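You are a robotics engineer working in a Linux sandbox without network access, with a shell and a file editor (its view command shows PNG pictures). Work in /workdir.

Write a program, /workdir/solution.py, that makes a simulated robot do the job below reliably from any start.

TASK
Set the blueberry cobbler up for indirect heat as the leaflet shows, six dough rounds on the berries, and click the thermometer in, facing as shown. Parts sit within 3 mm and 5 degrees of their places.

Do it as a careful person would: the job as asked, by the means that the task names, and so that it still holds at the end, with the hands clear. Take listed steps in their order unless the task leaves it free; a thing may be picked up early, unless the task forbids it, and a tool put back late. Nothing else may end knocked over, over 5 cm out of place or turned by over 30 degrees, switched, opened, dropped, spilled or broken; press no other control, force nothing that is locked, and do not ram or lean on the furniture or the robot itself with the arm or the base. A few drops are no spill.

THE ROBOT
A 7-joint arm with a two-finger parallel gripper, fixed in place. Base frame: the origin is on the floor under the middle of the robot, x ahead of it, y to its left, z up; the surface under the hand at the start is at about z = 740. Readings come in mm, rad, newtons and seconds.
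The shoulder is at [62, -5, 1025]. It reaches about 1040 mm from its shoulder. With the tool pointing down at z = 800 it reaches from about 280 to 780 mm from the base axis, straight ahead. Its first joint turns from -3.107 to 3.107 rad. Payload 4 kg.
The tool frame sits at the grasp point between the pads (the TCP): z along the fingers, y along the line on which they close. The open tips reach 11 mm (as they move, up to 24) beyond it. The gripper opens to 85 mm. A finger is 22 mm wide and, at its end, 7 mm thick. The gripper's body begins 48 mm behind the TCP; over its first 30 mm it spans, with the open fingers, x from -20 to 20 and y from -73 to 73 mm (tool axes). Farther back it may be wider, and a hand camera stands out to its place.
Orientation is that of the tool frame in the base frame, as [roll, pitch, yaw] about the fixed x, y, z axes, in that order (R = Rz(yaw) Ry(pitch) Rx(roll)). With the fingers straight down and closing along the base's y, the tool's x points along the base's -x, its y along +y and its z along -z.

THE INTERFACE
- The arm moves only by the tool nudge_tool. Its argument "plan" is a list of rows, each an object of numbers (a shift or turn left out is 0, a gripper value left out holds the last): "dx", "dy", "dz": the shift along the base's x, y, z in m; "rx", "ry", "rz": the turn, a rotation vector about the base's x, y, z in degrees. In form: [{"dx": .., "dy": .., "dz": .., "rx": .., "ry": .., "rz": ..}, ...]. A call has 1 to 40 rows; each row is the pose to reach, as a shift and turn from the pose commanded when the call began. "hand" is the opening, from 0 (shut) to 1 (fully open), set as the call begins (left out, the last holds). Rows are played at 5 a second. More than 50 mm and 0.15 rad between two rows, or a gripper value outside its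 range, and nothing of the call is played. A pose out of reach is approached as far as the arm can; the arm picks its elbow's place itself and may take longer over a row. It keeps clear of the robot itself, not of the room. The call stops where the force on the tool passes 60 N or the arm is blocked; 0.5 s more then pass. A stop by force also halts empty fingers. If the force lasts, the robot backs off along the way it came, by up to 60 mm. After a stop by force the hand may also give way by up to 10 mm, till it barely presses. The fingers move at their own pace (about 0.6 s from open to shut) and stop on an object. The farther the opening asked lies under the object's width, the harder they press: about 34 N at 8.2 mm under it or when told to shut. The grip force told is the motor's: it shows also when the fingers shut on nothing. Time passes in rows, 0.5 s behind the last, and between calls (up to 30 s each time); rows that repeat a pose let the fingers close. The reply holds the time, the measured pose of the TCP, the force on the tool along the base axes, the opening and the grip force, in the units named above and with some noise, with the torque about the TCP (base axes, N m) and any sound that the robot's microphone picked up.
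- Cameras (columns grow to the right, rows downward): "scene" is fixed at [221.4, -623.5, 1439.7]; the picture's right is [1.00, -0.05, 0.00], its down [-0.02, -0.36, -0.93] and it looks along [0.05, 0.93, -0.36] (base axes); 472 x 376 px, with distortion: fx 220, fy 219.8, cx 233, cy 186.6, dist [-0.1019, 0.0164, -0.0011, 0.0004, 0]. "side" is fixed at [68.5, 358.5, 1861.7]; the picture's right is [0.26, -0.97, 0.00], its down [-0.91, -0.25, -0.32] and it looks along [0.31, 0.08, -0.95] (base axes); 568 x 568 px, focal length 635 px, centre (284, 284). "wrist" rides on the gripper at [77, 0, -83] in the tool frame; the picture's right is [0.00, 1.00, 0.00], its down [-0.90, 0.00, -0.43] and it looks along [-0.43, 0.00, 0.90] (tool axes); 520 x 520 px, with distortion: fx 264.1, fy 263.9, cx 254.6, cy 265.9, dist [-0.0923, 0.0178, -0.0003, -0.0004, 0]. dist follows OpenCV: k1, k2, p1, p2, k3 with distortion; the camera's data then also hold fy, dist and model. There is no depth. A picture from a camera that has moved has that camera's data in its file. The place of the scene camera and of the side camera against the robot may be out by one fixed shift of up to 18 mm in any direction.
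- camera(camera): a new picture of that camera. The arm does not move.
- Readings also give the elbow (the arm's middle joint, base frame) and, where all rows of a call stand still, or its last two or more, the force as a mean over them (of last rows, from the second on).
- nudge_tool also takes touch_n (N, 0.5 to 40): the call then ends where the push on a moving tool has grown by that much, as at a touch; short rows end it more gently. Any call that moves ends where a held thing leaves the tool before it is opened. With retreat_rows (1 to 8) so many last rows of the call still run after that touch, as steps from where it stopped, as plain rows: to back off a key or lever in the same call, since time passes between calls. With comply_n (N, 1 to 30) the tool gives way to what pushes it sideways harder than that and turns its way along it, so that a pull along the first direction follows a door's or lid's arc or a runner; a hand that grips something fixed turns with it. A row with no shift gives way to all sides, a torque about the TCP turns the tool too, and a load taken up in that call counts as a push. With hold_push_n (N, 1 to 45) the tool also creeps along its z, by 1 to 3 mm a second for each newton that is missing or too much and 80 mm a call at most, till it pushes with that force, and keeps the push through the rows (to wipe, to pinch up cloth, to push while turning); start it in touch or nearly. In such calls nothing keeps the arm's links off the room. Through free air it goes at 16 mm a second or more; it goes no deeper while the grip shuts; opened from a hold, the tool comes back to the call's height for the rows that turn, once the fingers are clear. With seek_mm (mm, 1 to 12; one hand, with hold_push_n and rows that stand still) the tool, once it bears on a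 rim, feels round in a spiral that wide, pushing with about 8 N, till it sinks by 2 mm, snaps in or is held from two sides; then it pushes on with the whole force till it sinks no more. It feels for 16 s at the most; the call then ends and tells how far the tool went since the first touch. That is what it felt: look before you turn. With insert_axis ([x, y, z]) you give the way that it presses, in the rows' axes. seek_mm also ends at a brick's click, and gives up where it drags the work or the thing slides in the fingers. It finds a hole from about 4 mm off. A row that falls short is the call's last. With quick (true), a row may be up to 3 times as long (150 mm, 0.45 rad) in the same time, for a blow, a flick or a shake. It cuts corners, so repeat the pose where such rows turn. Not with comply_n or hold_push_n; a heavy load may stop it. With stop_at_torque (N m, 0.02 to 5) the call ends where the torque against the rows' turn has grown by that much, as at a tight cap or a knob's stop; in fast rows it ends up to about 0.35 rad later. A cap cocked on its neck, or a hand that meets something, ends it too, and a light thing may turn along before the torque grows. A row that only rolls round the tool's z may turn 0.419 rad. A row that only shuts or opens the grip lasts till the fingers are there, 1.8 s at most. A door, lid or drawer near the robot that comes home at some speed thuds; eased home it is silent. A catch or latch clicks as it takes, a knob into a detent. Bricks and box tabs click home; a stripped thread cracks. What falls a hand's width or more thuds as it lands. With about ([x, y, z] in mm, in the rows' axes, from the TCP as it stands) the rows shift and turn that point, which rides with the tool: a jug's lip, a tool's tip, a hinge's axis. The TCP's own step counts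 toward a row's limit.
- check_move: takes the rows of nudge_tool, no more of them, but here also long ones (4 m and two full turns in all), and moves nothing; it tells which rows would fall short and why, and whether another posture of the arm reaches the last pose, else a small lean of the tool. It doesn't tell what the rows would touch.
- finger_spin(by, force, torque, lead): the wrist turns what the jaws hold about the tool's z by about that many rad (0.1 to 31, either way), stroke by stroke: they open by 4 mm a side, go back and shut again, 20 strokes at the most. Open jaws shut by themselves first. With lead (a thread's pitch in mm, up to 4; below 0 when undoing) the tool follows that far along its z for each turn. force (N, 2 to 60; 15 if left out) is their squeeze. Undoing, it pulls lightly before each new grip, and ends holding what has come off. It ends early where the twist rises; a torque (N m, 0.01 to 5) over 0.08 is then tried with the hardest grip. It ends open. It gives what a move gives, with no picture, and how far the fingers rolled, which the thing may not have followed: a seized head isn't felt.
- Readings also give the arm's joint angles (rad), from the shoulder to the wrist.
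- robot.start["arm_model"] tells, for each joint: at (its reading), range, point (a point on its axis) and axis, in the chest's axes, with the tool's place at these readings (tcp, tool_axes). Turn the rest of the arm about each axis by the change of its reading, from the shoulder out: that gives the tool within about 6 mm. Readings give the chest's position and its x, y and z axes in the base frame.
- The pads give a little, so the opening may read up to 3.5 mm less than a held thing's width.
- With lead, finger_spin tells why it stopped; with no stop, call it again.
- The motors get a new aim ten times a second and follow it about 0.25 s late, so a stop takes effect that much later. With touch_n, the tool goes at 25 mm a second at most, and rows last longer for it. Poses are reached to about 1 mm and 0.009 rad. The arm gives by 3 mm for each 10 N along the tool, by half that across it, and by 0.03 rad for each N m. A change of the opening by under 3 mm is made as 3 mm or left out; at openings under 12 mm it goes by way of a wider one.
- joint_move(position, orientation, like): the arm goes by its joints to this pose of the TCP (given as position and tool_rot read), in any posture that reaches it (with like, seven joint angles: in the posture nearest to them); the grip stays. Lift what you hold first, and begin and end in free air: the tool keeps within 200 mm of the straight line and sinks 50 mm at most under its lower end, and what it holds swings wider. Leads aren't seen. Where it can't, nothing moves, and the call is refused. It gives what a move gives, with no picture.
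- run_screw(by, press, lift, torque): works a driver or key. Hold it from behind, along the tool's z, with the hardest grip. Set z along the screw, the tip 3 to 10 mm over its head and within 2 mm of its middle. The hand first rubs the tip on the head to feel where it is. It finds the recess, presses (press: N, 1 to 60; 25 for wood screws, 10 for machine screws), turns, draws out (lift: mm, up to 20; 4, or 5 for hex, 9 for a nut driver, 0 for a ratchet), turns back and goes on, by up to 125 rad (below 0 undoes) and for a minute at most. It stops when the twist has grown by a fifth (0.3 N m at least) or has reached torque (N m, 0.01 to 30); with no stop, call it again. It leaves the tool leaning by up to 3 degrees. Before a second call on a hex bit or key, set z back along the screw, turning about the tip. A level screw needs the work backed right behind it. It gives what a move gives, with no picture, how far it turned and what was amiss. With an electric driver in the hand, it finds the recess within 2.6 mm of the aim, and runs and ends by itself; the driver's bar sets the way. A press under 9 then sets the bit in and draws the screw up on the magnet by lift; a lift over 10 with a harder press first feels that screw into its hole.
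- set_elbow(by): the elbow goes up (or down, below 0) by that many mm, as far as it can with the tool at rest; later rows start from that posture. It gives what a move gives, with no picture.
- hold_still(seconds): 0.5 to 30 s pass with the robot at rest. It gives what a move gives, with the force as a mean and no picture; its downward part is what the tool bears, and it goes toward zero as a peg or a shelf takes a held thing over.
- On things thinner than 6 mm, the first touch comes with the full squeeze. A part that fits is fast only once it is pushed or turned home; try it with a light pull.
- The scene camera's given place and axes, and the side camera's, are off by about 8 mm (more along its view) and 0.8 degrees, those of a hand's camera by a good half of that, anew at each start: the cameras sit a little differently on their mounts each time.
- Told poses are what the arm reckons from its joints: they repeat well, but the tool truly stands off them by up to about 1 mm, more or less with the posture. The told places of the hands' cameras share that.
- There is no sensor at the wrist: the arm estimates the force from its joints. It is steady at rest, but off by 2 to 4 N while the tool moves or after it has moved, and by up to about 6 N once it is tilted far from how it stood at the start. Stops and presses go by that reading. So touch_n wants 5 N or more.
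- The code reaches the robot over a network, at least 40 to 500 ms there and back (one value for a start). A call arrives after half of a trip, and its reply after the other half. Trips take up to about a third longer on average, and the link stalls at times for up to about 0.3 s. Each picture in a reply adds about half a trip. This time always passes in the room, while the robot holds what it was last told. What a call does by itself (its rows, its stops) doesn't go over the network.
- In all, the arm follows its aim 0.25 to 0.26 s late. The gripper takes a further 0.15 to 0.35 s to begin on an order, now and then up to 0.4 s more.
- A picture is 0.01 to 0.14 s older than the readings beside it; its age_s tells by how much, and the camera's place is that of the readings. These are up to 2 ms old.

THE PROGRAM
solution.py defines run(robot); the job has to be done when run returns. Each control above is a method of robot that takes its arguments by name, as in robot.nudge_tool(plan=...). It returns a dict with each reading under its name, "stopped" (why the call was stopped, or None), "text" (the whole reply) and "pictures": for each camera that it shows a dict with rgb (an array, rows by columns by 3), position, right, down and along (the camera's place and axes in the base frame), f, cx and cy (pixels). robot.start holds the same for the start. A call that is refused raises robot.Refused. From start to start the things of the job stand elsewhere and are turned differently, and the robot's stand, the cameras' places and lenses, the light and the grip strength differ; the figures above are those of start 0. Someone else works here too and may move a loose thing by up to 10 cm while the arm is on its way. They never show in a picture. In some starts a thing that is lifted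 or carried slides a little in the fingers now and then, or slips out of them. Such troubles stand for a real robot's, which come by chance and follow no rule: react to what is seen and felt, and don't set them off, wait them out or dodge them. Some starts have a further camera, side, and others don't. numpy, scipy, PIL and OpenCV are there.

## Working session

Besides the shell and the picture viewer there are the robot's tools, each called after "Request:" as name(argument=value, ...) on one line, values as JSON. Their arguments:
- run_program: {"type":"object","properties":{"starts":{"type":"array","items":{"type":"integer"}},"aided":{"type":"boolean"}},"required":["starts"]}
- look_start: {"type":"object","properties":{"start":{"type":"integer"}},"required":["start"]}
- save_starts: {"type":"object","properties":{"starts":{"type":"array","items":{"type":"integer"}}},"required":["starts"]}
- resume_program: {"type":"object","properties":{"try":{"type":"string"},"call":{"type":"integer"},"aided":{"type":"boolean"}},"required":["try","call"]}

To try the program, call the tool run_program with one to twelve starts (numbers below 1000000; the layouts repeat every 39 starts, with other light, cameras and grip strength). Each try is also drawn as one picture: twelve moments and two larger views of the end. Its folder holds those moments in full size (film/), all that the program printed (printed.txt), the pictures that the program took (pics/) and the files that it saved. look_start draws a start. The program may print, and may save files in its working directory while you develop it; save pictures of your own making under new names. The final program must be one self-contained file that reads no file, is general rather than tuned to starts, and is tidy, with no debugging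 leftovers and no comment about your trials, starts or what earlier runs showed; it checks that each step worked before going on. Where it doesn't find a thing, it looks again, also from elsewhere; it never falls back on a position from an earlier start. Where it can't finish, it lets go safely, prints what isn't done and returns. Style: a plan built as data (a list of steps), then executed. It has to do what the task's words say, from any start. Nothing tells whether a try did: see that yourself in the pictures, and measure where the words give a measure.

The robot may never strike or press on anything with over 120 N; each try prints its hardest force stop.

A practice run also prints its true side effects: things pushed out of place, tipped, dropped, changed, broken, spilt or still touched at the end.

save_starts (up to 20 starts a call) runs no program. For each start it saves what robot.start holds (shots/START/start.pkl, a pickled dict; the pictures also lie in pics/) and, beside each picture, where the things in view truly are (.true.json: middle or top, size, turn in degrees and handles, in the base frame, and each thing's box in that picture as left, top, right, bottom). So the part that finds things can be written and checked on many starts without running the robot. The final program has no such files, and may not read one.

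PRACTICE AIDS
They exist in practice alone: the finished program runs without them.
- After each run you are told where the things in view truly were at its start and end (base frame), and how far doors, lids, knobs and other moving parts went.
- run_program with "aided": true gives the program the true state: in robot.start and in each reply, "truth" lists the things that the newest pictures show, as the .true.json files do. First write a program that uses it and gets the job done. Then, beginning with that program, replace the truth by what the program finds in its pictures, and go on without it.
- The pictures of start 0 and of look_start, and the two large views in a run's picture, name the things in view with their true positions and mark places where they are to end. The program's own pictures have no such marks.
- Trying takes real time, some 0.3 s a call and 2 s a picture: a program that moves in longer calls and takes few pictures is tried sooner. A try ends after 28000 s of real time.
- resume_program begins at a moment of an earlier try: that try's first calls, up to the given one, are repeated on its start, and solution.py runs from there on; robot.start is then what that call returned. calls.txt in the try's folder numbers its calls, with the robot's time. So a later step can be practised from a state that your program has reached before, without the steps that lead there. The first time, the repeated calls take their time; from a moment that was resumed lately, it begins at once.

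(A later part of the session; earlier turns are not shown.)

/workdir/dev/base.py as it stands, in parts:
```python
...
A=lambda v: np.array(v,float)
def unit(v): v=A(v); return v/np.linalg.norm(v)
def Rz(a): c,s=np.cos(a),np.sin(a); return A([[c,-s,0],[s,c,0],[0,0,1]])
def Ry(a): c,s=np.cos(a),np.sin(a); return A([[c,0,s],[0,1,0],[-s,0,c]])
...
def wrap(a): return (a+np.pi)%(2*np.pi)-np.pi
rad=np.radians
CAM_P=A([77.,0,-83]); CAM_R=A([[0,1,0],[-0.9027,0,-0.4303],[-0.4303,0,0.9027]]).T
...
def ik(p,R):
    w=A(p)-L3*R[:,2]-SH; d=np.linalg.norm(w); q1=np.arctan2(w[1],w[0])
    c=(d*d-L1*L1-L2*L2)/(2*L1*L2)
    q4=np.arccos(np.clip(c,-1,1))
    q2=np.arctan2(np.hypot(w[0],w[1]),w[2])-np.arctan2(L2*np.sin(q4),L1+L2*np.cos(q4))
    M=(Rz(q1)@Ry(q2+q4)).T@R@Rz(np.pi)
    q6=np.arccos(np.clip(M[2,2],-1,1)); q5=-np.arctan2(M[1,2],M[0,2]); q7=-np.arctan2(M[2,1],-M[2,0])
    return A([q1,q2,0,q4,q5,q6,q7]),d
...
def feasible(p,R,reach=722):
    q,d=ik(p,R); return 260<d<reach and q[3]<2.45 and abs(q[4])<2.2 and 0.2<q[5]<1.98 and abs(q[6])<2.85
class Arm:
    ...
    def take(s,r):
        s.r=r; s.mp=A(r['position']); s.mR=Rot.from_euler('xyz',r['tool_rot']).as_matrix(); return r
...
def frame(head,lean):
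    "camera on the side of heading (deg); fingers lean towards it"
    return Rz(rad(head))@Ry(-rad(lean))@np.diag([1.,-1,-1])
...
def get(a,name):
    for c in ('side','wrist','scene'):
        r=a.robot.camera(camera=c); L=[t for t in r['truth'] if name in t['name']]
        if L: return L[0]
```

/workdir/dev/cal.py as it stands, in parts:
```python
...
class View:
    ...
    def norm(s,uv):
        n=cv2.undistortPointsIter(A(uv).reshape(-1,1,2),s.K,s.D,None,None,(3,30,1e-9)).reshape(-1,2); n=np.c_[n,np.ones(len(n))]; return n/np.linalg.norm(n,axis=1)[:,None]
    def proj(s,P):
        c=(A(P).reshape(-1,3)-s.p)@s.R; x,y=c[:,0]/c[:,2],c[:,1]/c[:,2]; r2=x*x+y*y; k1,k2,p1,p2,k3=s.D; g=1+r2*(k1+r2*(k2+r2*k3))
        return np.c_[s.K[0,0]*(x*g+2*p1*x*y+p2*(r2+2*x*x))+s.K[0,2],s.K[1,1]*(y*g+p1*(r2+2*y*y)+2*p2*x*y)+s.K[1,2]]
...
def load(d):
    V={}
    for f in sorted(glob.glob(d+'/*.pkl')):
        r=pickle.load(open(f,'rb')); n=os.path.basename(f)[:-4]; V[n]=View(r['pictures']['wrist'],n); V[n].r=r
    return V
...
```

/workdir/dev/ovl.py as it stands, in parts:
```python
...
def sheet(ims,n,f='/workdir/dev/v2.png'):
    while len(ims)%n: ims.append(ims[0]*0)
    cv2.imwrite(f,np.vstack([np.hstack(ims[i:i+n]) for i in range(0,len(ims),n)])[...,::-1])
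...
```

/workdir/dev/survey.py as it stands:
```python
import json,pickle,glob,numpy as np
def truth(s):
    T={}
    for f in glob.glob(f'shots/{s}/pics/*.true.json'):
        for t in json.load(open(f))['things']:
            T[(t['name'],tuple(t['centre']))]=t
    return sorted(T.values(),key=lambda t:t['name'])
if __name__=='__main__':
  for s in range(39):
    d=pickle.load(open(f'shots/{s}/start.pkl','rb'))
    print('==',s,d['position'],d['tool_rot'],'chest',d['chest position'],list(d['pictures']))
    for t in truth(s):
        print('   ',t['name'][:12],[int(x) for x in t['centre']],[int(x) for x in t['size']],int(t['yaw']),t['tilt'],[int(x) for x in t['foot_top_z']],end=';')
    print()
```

View /workdir/dev/v.png

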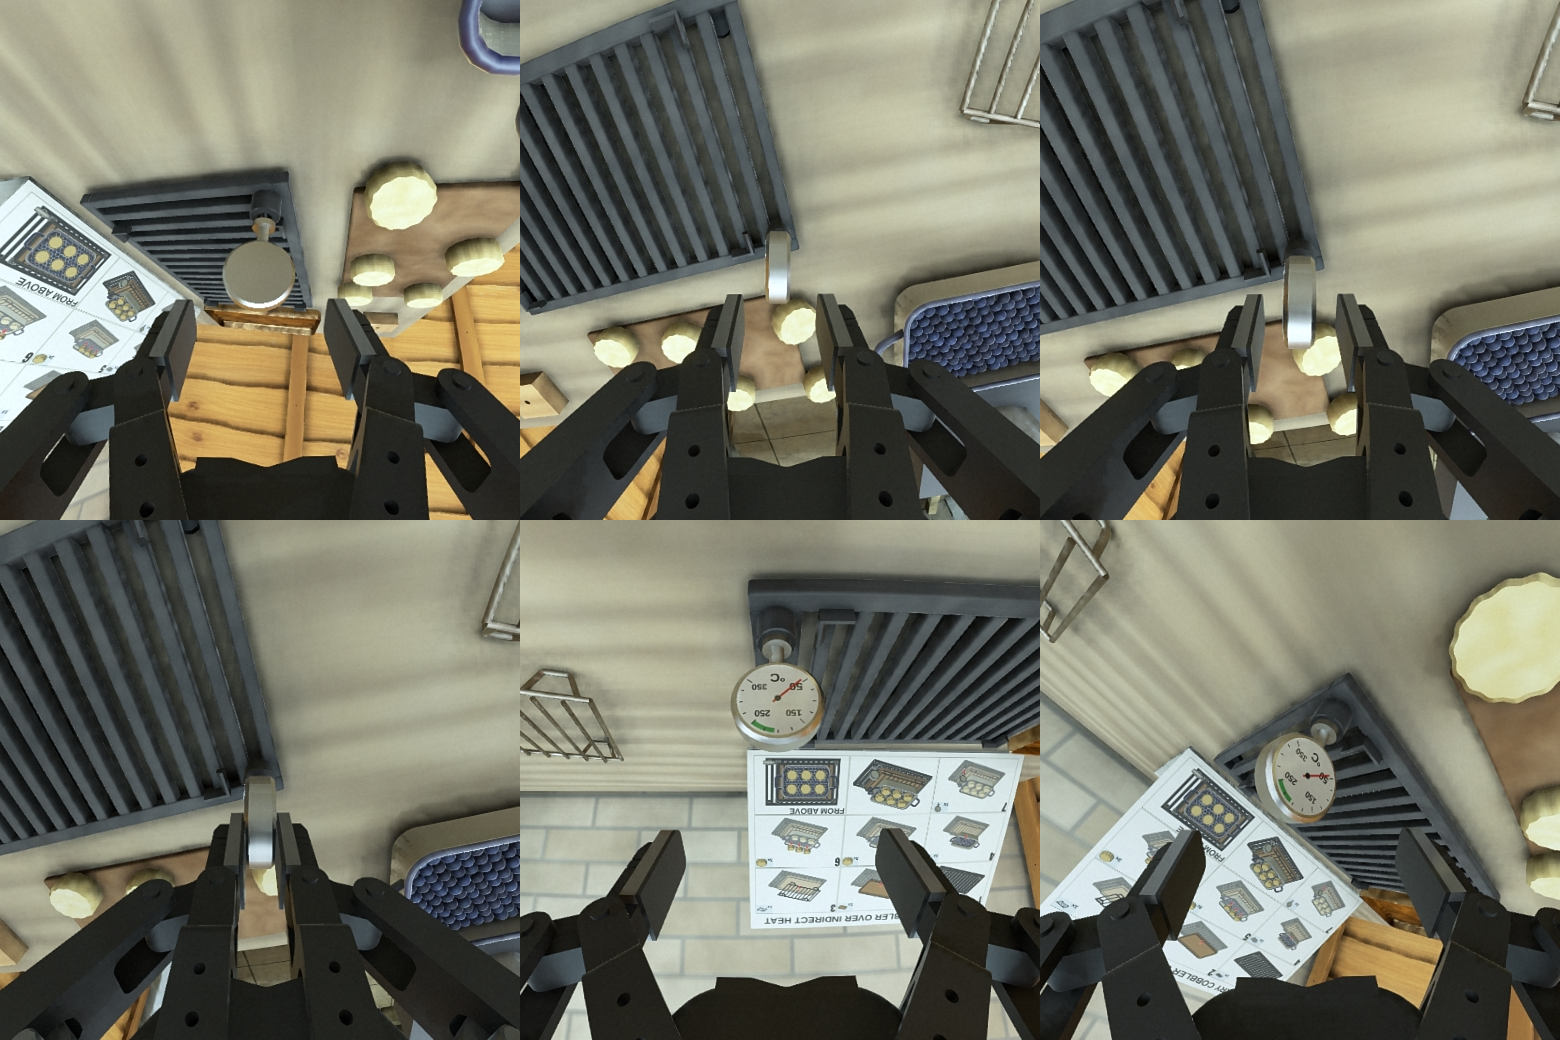

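View /workdir/dev/sheet0.png

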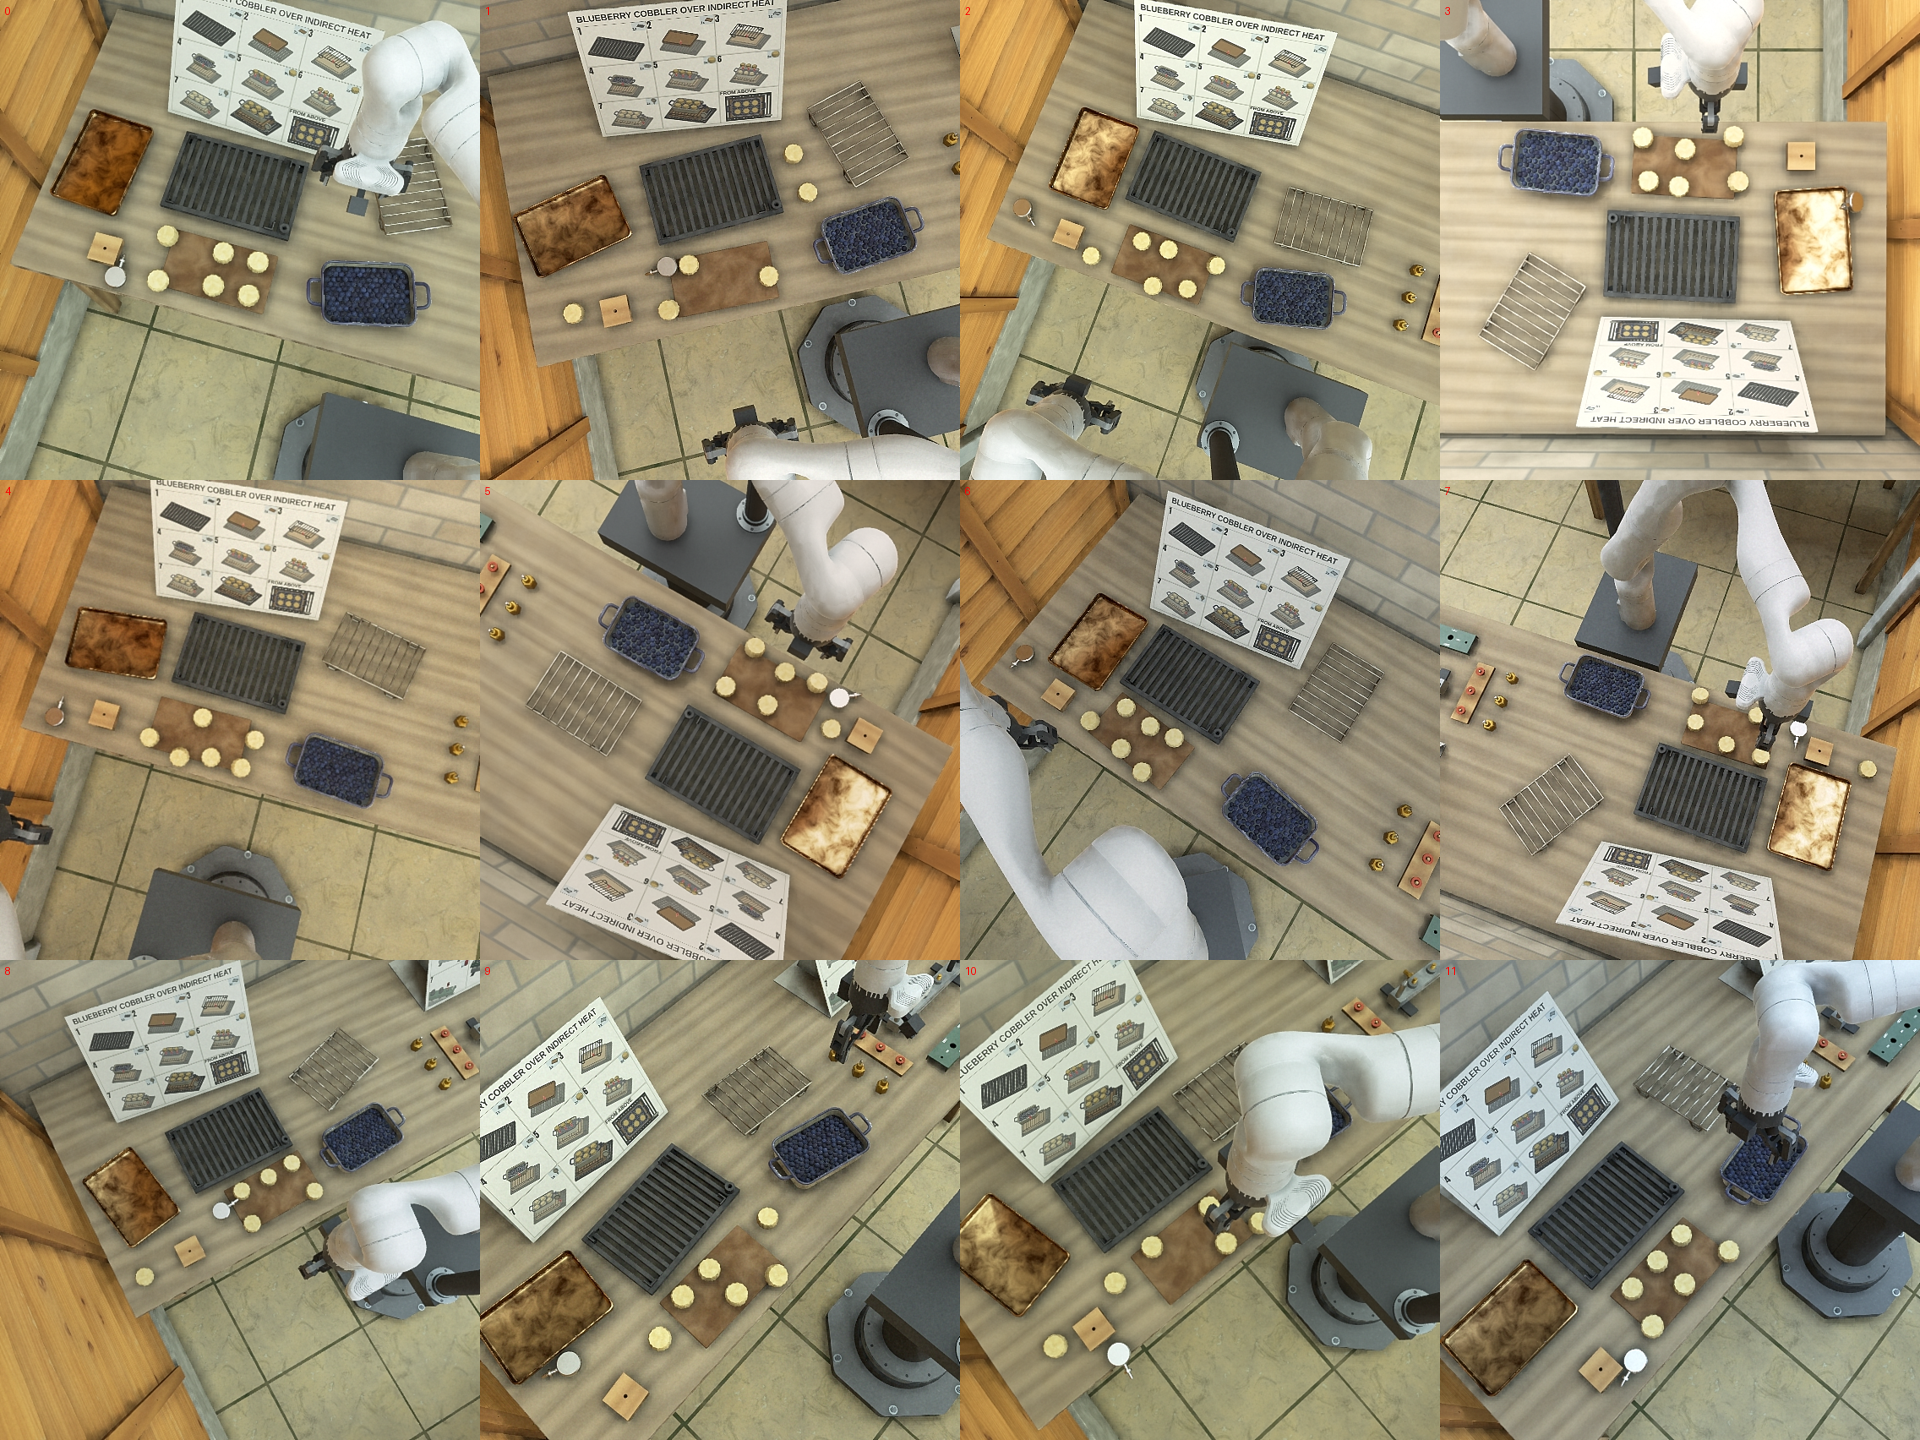

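```bash
cd /workdir; cat > dev/t3.py <<'E'
import sys; sys.path.insert(0,'dev')
from ovl import *
from survey import truth
ims=[]
for s in range(39):
    T=truth(s); L=[t for t in T if 'leaflet' in t['name']]; G=[t for t in T if 'baking' in t['name']][0]
    yaw=L[0]['yaw']; c=A(L[0]['centre']); R=Rz(rad(yaw)); rob=R.T@(A([60,0,0])-c); g=R.T@(A(G['centre'])-c)
    d=pickle.load(open(f'shots/{s}/start.pkl','rb'))
    print(s,yaw,'robot',rob[:2].round(),'grate',g[:2].round(),int(wrap(rad(G['yaw']-yaw))*57.3),'start',(R.T@(A(d['position'])-c))[:2].round(),len(L))
    if s in (0,3,4,7,12,20):
        v=View(d['pictures']['scene']); ims.append(cv2.resize(v.rgb,None,fx=1.3,fy=1.3))
sheet(ims,3)
E
python3 dev/t3.py
```

```text
0 -93.0 robot [ 535. -685.] grate [   2. -227.] 2 start [ 230. -297.] 1Traceback (most recent call last):
  File "/workdir/dev/t3.py", line 7, in <module>
    yaw=L[0]['yaw']; c=A(L[0]['centre']); R=Rz(rad(yaw)); rob=R.T@(A([60,0,0])-c); g=R.T@(A(G['centre'])-c)
        ~^^^
IndexError: list index out of range
```

View /workdir/dev/v2.png

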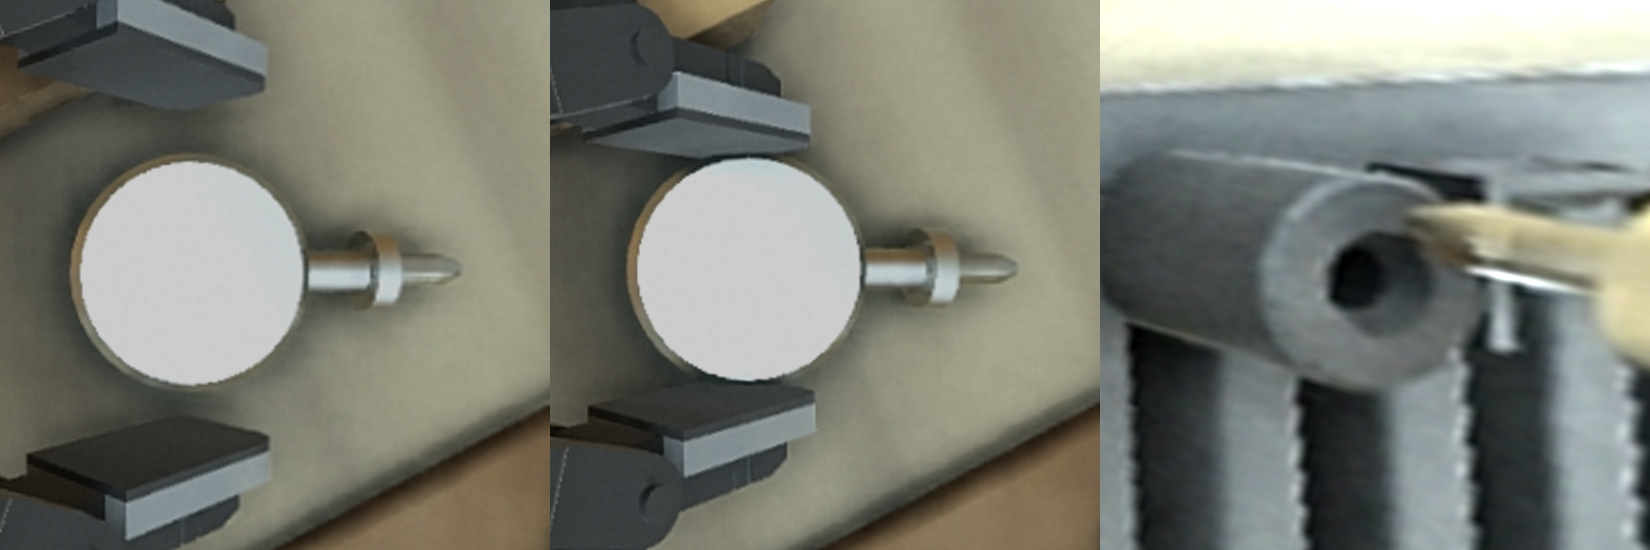

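```bash
cd /workdir; cat > dev/t3.py <<'E'
import sys; sys.path.insert(0,'dev')
from ovl import *
from survey import truth
ims=[]
for s in range(39):
    T=truth(s); L=[t for t in T if 'leaflet' in t['name']]; G=[t for t in T if 'baking' in t['name']][0]
    yaw=G['yaw']+(180 if s==35 else 0); c=A(G['centre']); R=Rz(rad(yaw)); rob=R.T@(A([60,0,0])-c)
    d=pickle.load(open(f'shots/{s}/start.pkl','rb'))
    f=lambda n:[(R.T@(A(t['centre'])-c))[:2].round().astype(int).tolist() for t in T if n in t['name']][:1]
    print(s,yaw,'robot',rob[:2].round(),'leaf',f('leaflet'),[int(wrap(rad(l['yaw']-yaw))*57.3) for l in L],'sh',f('shield'),'th',f('thermo'),'di',f('dish'),'tr',f('trivet'),'start',(R.T@(A(d['position'])-c))[:2].round())
    if s in (0,3,4,7,12,20):
        v=View(d['pictures']['scene']); ims.append(cv2.resize(v.rgb,None,fx=1.3,fy=1.3))
sheet(ims,3)
E
python3 dev/t3.py
```

```text
0 -91.0 robot [ 516. -476.] leaf [[6, 227]] [-2] sh [[-304, -29]] th [[-184, -259]] di [[329, -170]] tr [[364, 99]] start [225. -78.]
1 -88.0 robot [ 402. -501.] leaf [] [] sh [[-324, -1]] th [[-156, -149]] di [[304, -200]] tr [[360, 36]] start [ -61. -480.]
2 -92.0 robot [ 454. -421.] leaf [] [] sh [[-258, -29]] th [[-361, -222]] di [[324, -171]] tr [[336, 23]] start [  -4. -490.]
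3 177.0 robot [ 415. -425.] leaf [] [] sh [[-309, -52]] th [[-382, -137]] di [[258, -190]] tr [[299, 136]] start [ -52. -292.]
4 -91.0 robot [ 169. -628.] leaf [] [] sh [[-307, -37]] th [[-390, -242]] di [[295, -198]] tr [[316, 107]] start [-239. -480.]
5 -90.0 robot [ 402. -445.] leaf [] [] sh [[-264, -44]] th [[-156, -288]] di [[285, -182]] tr [[347, 17]] start [   1. -280.]
6 -135.0 robot [ 293. -488.] leaf [] [] sh [[-256, -33]] th [[-395, -177]] di [[332, -182]] tr [[317, 173]] start [ -91. -359.]
7 -180.0 robot [ 325. -430.] leaf [] [] sh [[-268, -43]] th [[-188, -233]] di [[329, -188]] tr [[345, 138]] start [ -80. -149.]
8 -91.0 robot [ 463. -477.] leaf [] [] sh [[-299, -22]] th [[-93, -166]] di [[308, -172]] tr [[354, 44]] start [  21. -402.]
9 -85.0 robot [ 337. -558.] leaf [] [] sh [[-303, 43]] th [[-354, -53]] di [[328, -174]] tr [[376, 31]] start [ 387. -162.]
10 -90.0 robot [ 435. -470.] leaf [] [] sh [[-304, 35]] th [[-245, -288]] di [[354, -147]] tr [[292, 20]] start [  67. -255.]
11 -179.0 robot [ 525. -458.] leaf [] [] sh [[-301, -24]] th [[-206, -260]] di [[309, -185]] tr [[354, 75]] start [ 199. -201.]
12 -93.0 robot [ 384. -417.] leaf [[-35, 221]] [1] sh [[-362, -27]] th [[-369, -255]] di [[262, -188]] tr [[361, 121]] start [  56. -158.]
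13 177.0 robot [ 502. -424.] leaf [] [] sh [[-303, -60]] th [[-325, -243]] di [[347, -172]] tr [[387, 77]] start [351. -13.]
14 177.0 robot [ 320. -428.] leaf [] [] sh [[-333, -40]] th [[-403, -259]] di [[281, -173]] tr [[335, 76]] start [ -91. -480.]
15 -178.0 robot [ 376. -459.] leaf [[-35, 243]] [-2] sh [[-271, 13]] th [[-163, -198]] di [[314, -228]] tr [[410, 16]] start [ 141. -109.]
16 -135.0 robot [ 421. -497.] leaf [] [] sh [[-295, 22]] th [[-384, -193]] di [[308, -174]] tr [[379, 66]] start [ 144. -164.]
17 176.0 robot [ 422. -412.] leaf [] [] sh [[-274, -11]] th [[-120, -258]] di [[325, -148]] tr [[369, 194]] start [ -23. -340.]
18 -88.0 robot [ 463. -496.] leaf [] [] sh [[-301, -1]] th [[-202, -183]] di [[299, -203]] tr [[295, 11]] start [ 134. -234.]
19 -93.0 robot [ 522. -492.] leaf [] [] sh [[-283, -37]] th [[-187, -252]] di [[330, -168]] tr [[404, 121]] start [501. -93.]
20 -92.0 robot [ 155. -575.] leaf [] [] sh [[-299, 9]] th [[-383, -168]] di [[338, -186]] tr [[412, 95]] start [  52. -156.]
21 -135.0 robot [ 459. -491.] leaf [[115, 228]] [-3] sh [[-288, 52]] th [[-345, -212]] di [[325, -165]] tr [[346, 6]] start [259. -47.]
22 -88.0 robot [ 428. -441.] leaf [] [] sh [[-302, -27]] th [[-106, -251]] di [[416, -186]] tr [[391, 29]] start [ -27. -424.]
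23 -88.0 robot [ 467. -499.] leaf [] [] sh [[-308, -14]] th [[-95, -187]] di [[300, -193]] tr [[349, 31]] start [191. -89.]
24 -178.0 robot [ 398. -447.] leaf [[-28, 258]] [-1] sh [[-283, -7]] th [[-294, -251]] di [[391, -151]] tr [[360, 97]] start [249.  11.]
25 -180.0 robot [ 475. -430.] leaf [[-21, 248]] [-2] sh [[-283, 40]] th [[-203, -275]] di [[319, -176]] tr [[344, 103]] start [235. -67.]
26 -180.0 robot [ 475. -430.] leaf [] [] sh [[-261, -17]] th [[-351, -201]] di [[323, -157]] tr [[345, 212]] start [  77. -137.]
27 -90.0 robot [ 435. -470.] leaf [] [] sh [[-319, -41]] th [[-14, -208]] di [[308, -164]] tr [[292, 20]] start [350. -33.]
28 -178.0 robot [ 450. -514.] leaf [] [] sh [[-301, -17]] th [[-382, -219]] di [[316, -188]] tr [[369, 131]] start [ 178. -198.]
29 -89.0 robot [ 459. -487.] leaf [] [] sh [[-317, -5]] th [[-172, -241]] di [[302, -179]] tr [[378, 118]] start [ 210. -181.]
30 -179.0 robot [ 462. -448.] leaf [] [] sh [[-285, -20]] th [[-364, -201]] di [[299, -165]] tr [[299, 69]] start [360.  -8.]
31 -177.0 robot [ 363. -462.] leaf [[-44, 256]] [-8] sh [[-269, 1]] th [[41, -163]] di [[328, -206]] tr [[321, 89]] start [185. -72.]
32 -178.0 robot [ 409. -462.] leaf [] [] sh [[-281, -18]] th [[-318, -232]] di [[241, -212]] tr [[367, 50]] start [  -9. -293.]
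33 -87.0 robot [ 414. -455.] leaf [[-14, 232]] [-2] sh [[-310, -1]] th [[-135, -162]] di [[275, -214]] tr [[392, 108]] start [ 138. -145.]
34 -90.0 robot [ 425. -496.] leaf [] [] sh [[-299, -16]] th [[-393, -199]] di [[308, -210]] tr [[380, 70]] start [ -23. -452.]
35 264.0 robot [ 465. -388.] leaf [] [] sh [[-300, -33]] th [[27, -255]] di [[411, -135]] tr [[286, 61]] start [  35. -251.]
36 -179.0 robot [ 448. -451.] leaf [[-21, 245]] [-4] sh [[-288, -27]] th [[-379, -192]] di [[276, -188]] tr [[359, 12]] start [  75. -125.]
37 -179.0 robot [ 456. -431.] leaf [] [] sh [[-303, 68]] th [[-311, -144]] di [[377, -162]] tr [[428, 155]] start [  50. -439.]
38 -90.0 robot [ 435. -420.] leaf [] [] sh [[-269, -25]] th [[-130, -148]] di [[366, -173]] tr [[333, 86]] start [322. -34.]
```

View /workdir/dev/v2.png

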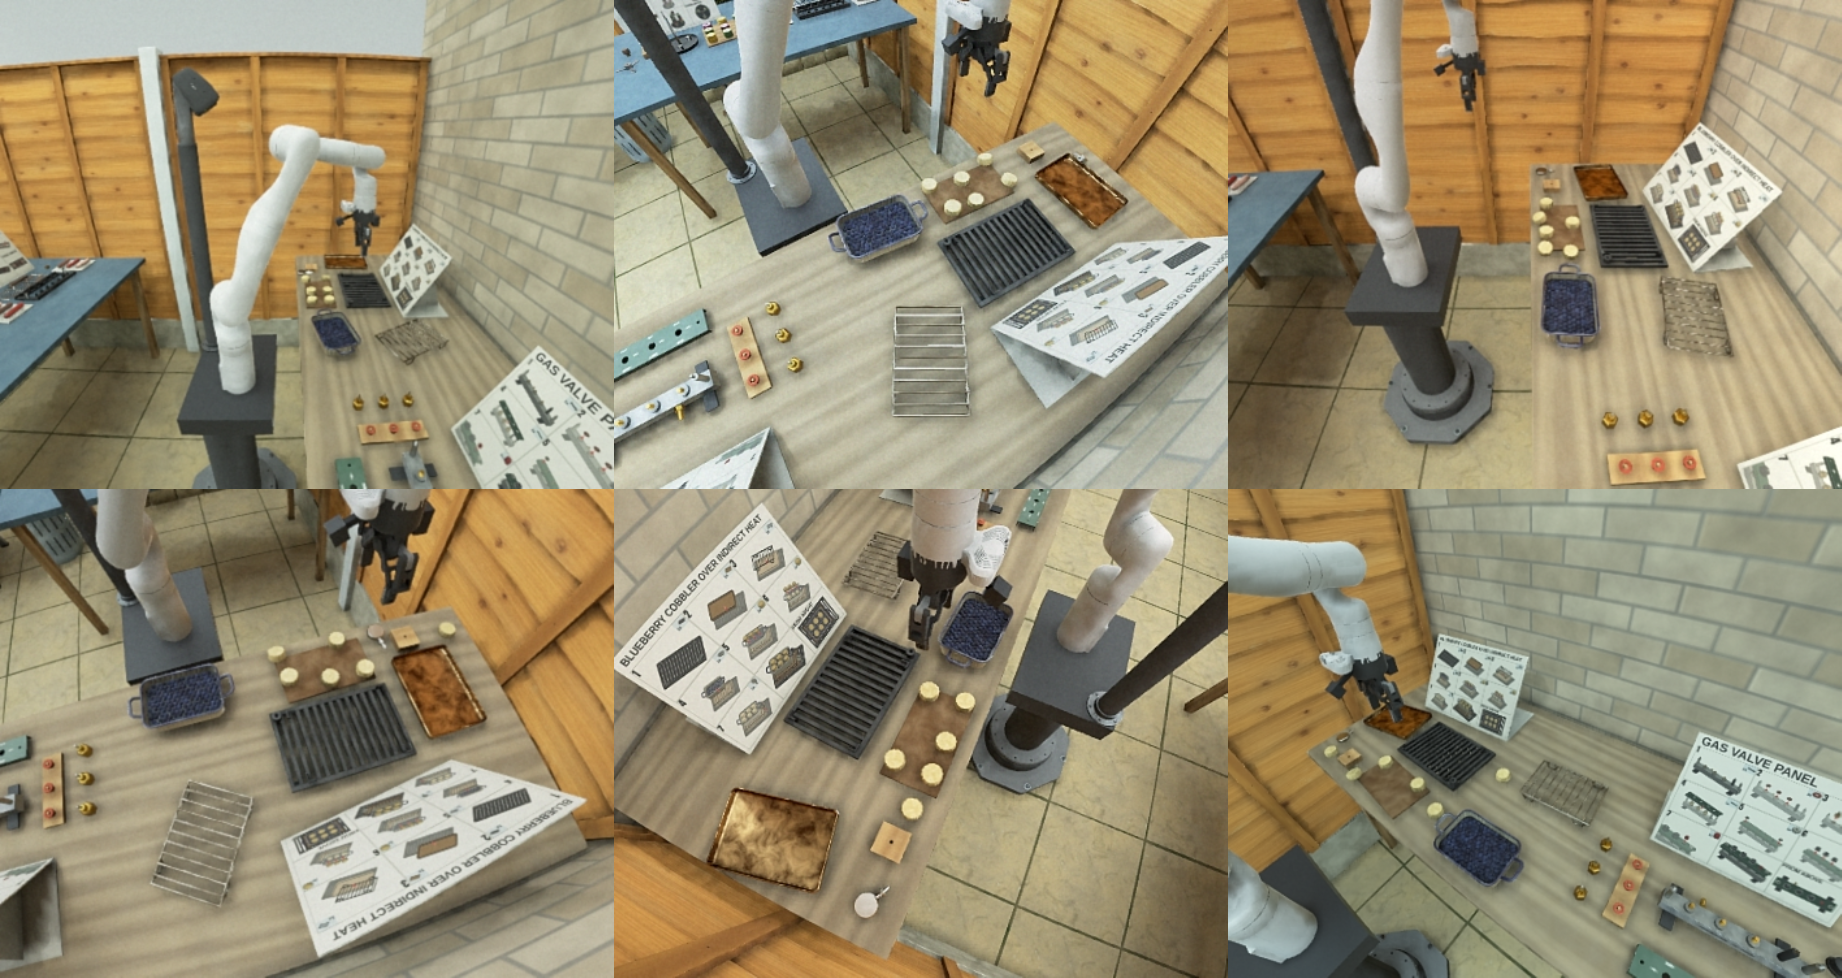

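```bash
cd /workdir; cat > dev/t4.py <<'E'
import sys; sys.path.insert(0,'dev')
from ovl import *
C=[]
for s in range(39):
    d=pickle.load(open(f'shots/{s}/start.pkl','rb')); R=Rot.from_euler('xyz',d['tool_rot']).as_matrix(); p=A(d['position'])
    for c in ('scene','side'):
        v=View(d['pictures'][c]); m=p+R@A([0,0,-90]); u=v.proj(m)[0]; dist=np.linalg.norm(v.p-m); dirn=R.T@unit(v.p-m)
        if 40<u[0]<v.rgb.shape[1]-40 and 50<u[1]<v.rgb.shape[0]-50: C.append((abs(dirn[1])*v.K[0,0]/dist,s,c,v,p,R,dirn))
C.sort(key=lambda c:-c[0]); ims=[]
for sc,s,c,v,p,R,dirn in C[:6]:
    X,Z=np.meshgrid(np.arange(-150,150,.5),np.arange(-260,40,.5)); P=np.c_[X.ravel(),0*X.ravel(),Z.ravel()]@R.T+p
    uv=v.proj(P).reshape(*X.shape,2).astype('f'); im=cv2.remap(v.rgb,uv[...,0],uv[...,1],cv2.INTER_CUBIC); im=(255*(im/255)**.7).astype('u1')
    for k in range(0,600,100): im[k,::4]=255,0,0; im[::4,k]=255,0,0
    cv2.circle(im,(300+154,520-166),4,(0,255,0),-1);cv2.circle(im,(300,520),4,(0,255,0),-1); ims.append(im); print(s,c,dirn.round(2))
sheet(ims,3)
E
python3 dev/t4.py
```

```text
9 side [ 0.29  0.66 -0.7 ]
21 side [ 0.1   0.62 -0.78]
33 scene [ 0.26  0.72 -0.65]
12 scene [ 0.23  0.68 -0.69]
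11 scene [ 0.31 -0.74 -0.6 ]
24 side [-0.26  0.58 -0.77]
```

View /workdir/dev/v2.png

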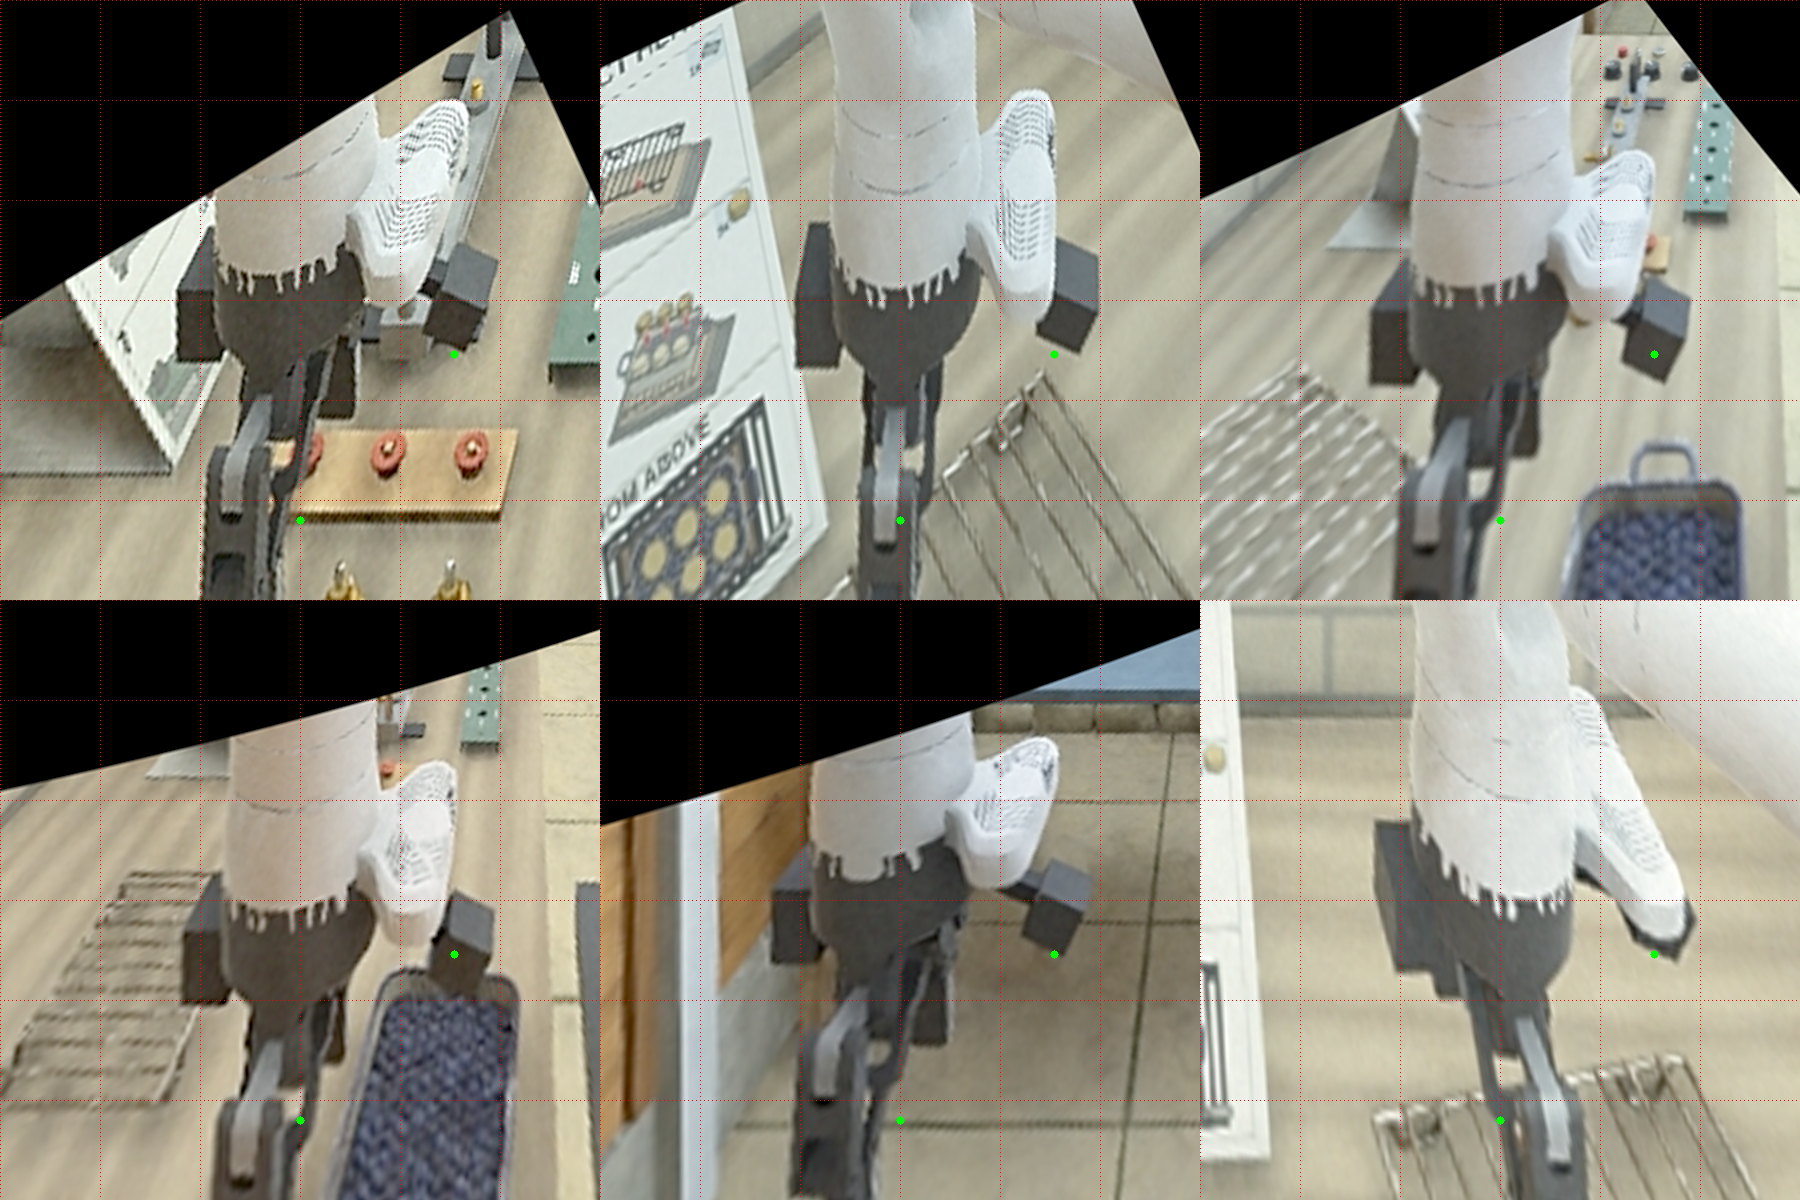

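```bash
cd /workdir
cat dev/base.py > solution.py; cat >> solution.py <<'E'
import time
def over(target,h,turn=0,lean=10,slant=0):
    az=np.degrees(np.arctan2(target[1],target[0]-60))
    for extra in range(0,60,4):
        Q=Rz(rad(az))@Ry(-rad(extra))@Rz(-rad(az)); R=Q@frame(az+turn,lean+slant); d=R@Ry(-rad(lean))@A([0,0,1])
        p=A(target)-d*h-R@CAM_P
        if feasible(p,R,700): return p,R
def run(robot):
    a=Arm(robot); out={}; T={}; t0=time.time()
    def shot(name,p,R):
        try: r=a.take(robot.joint_move(position=[float(x) for x in p],orientation=[float(x) for x in Rot.from_matrix(R).as_euler('xyz')],like=[float(x) for x in ik(p,R)[0]]))
        except robot.Refused as e: print(name,'REFUSED',e); return
        t1=time.time(); c=robot.camera(camera='wrist'); out[name]=dict(pic=c['pictures']['wrist'],arm={k:v for k,v in r.items() if k not in('pictures','truth')},truth=c['truth'])
        for t in c['truth']: T[(t['name'],tuple(t['centre']) if 'round' in t['name'] else 0)]=t
        print(name,r['time_s'],round(t1-t0,1),round(time.time()-t0,1),(A(r['position'])-p).round(1),np.round(A(r['joint angles'])-ik(p,R)[0],2),c['pictures']['wrist'].get('age_s'))
    out['start']=dict(pic=robot.start['pictures']['wrist'],truth=robot.start['truth'])
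    L=[(az,330,540,32) for az in (50,10,-30,-70,-110)]+[(az,450,470,2) for az in (-95,-50,-5,40)]
    for i,(az,r,h,lean) in enumerate(L):
        R=frame(az,lean); c=A([60,0,740+h])+Rz(rad(az))@A([r+(90 if lean>10 else 0),0,0]); shot(f's{i}',c-R@CAM_P,R)
    f=lambda n:[t for t in T.values() if n in t['name']]
    G=f('baking')[0]; g=A([*G['centre'][:2],758])
    for i,(turn,slant,h) in enumerate([(-100,0,330),(-50,25,330),(0,0,300),(45,-20,330),(95,0,330)]):
        shot(f'g{i}',*over(g,h,turn,10,slant))
    for n,z,h in (('shield',760,250),('thermo',750,200),('trivet',768,250),('dish',790,240)):
        for t in f(n)[:1]: shot(n,*over([*t['centre'][:2],z],h))
    for i,t in enumerate(f('round')[:2]): shot(f'round{i}',*over([*t['centre'][:2],765],190))
    pickle.dump(out,open('data.pkl','wb'))
E
```

```text
(no output)
```

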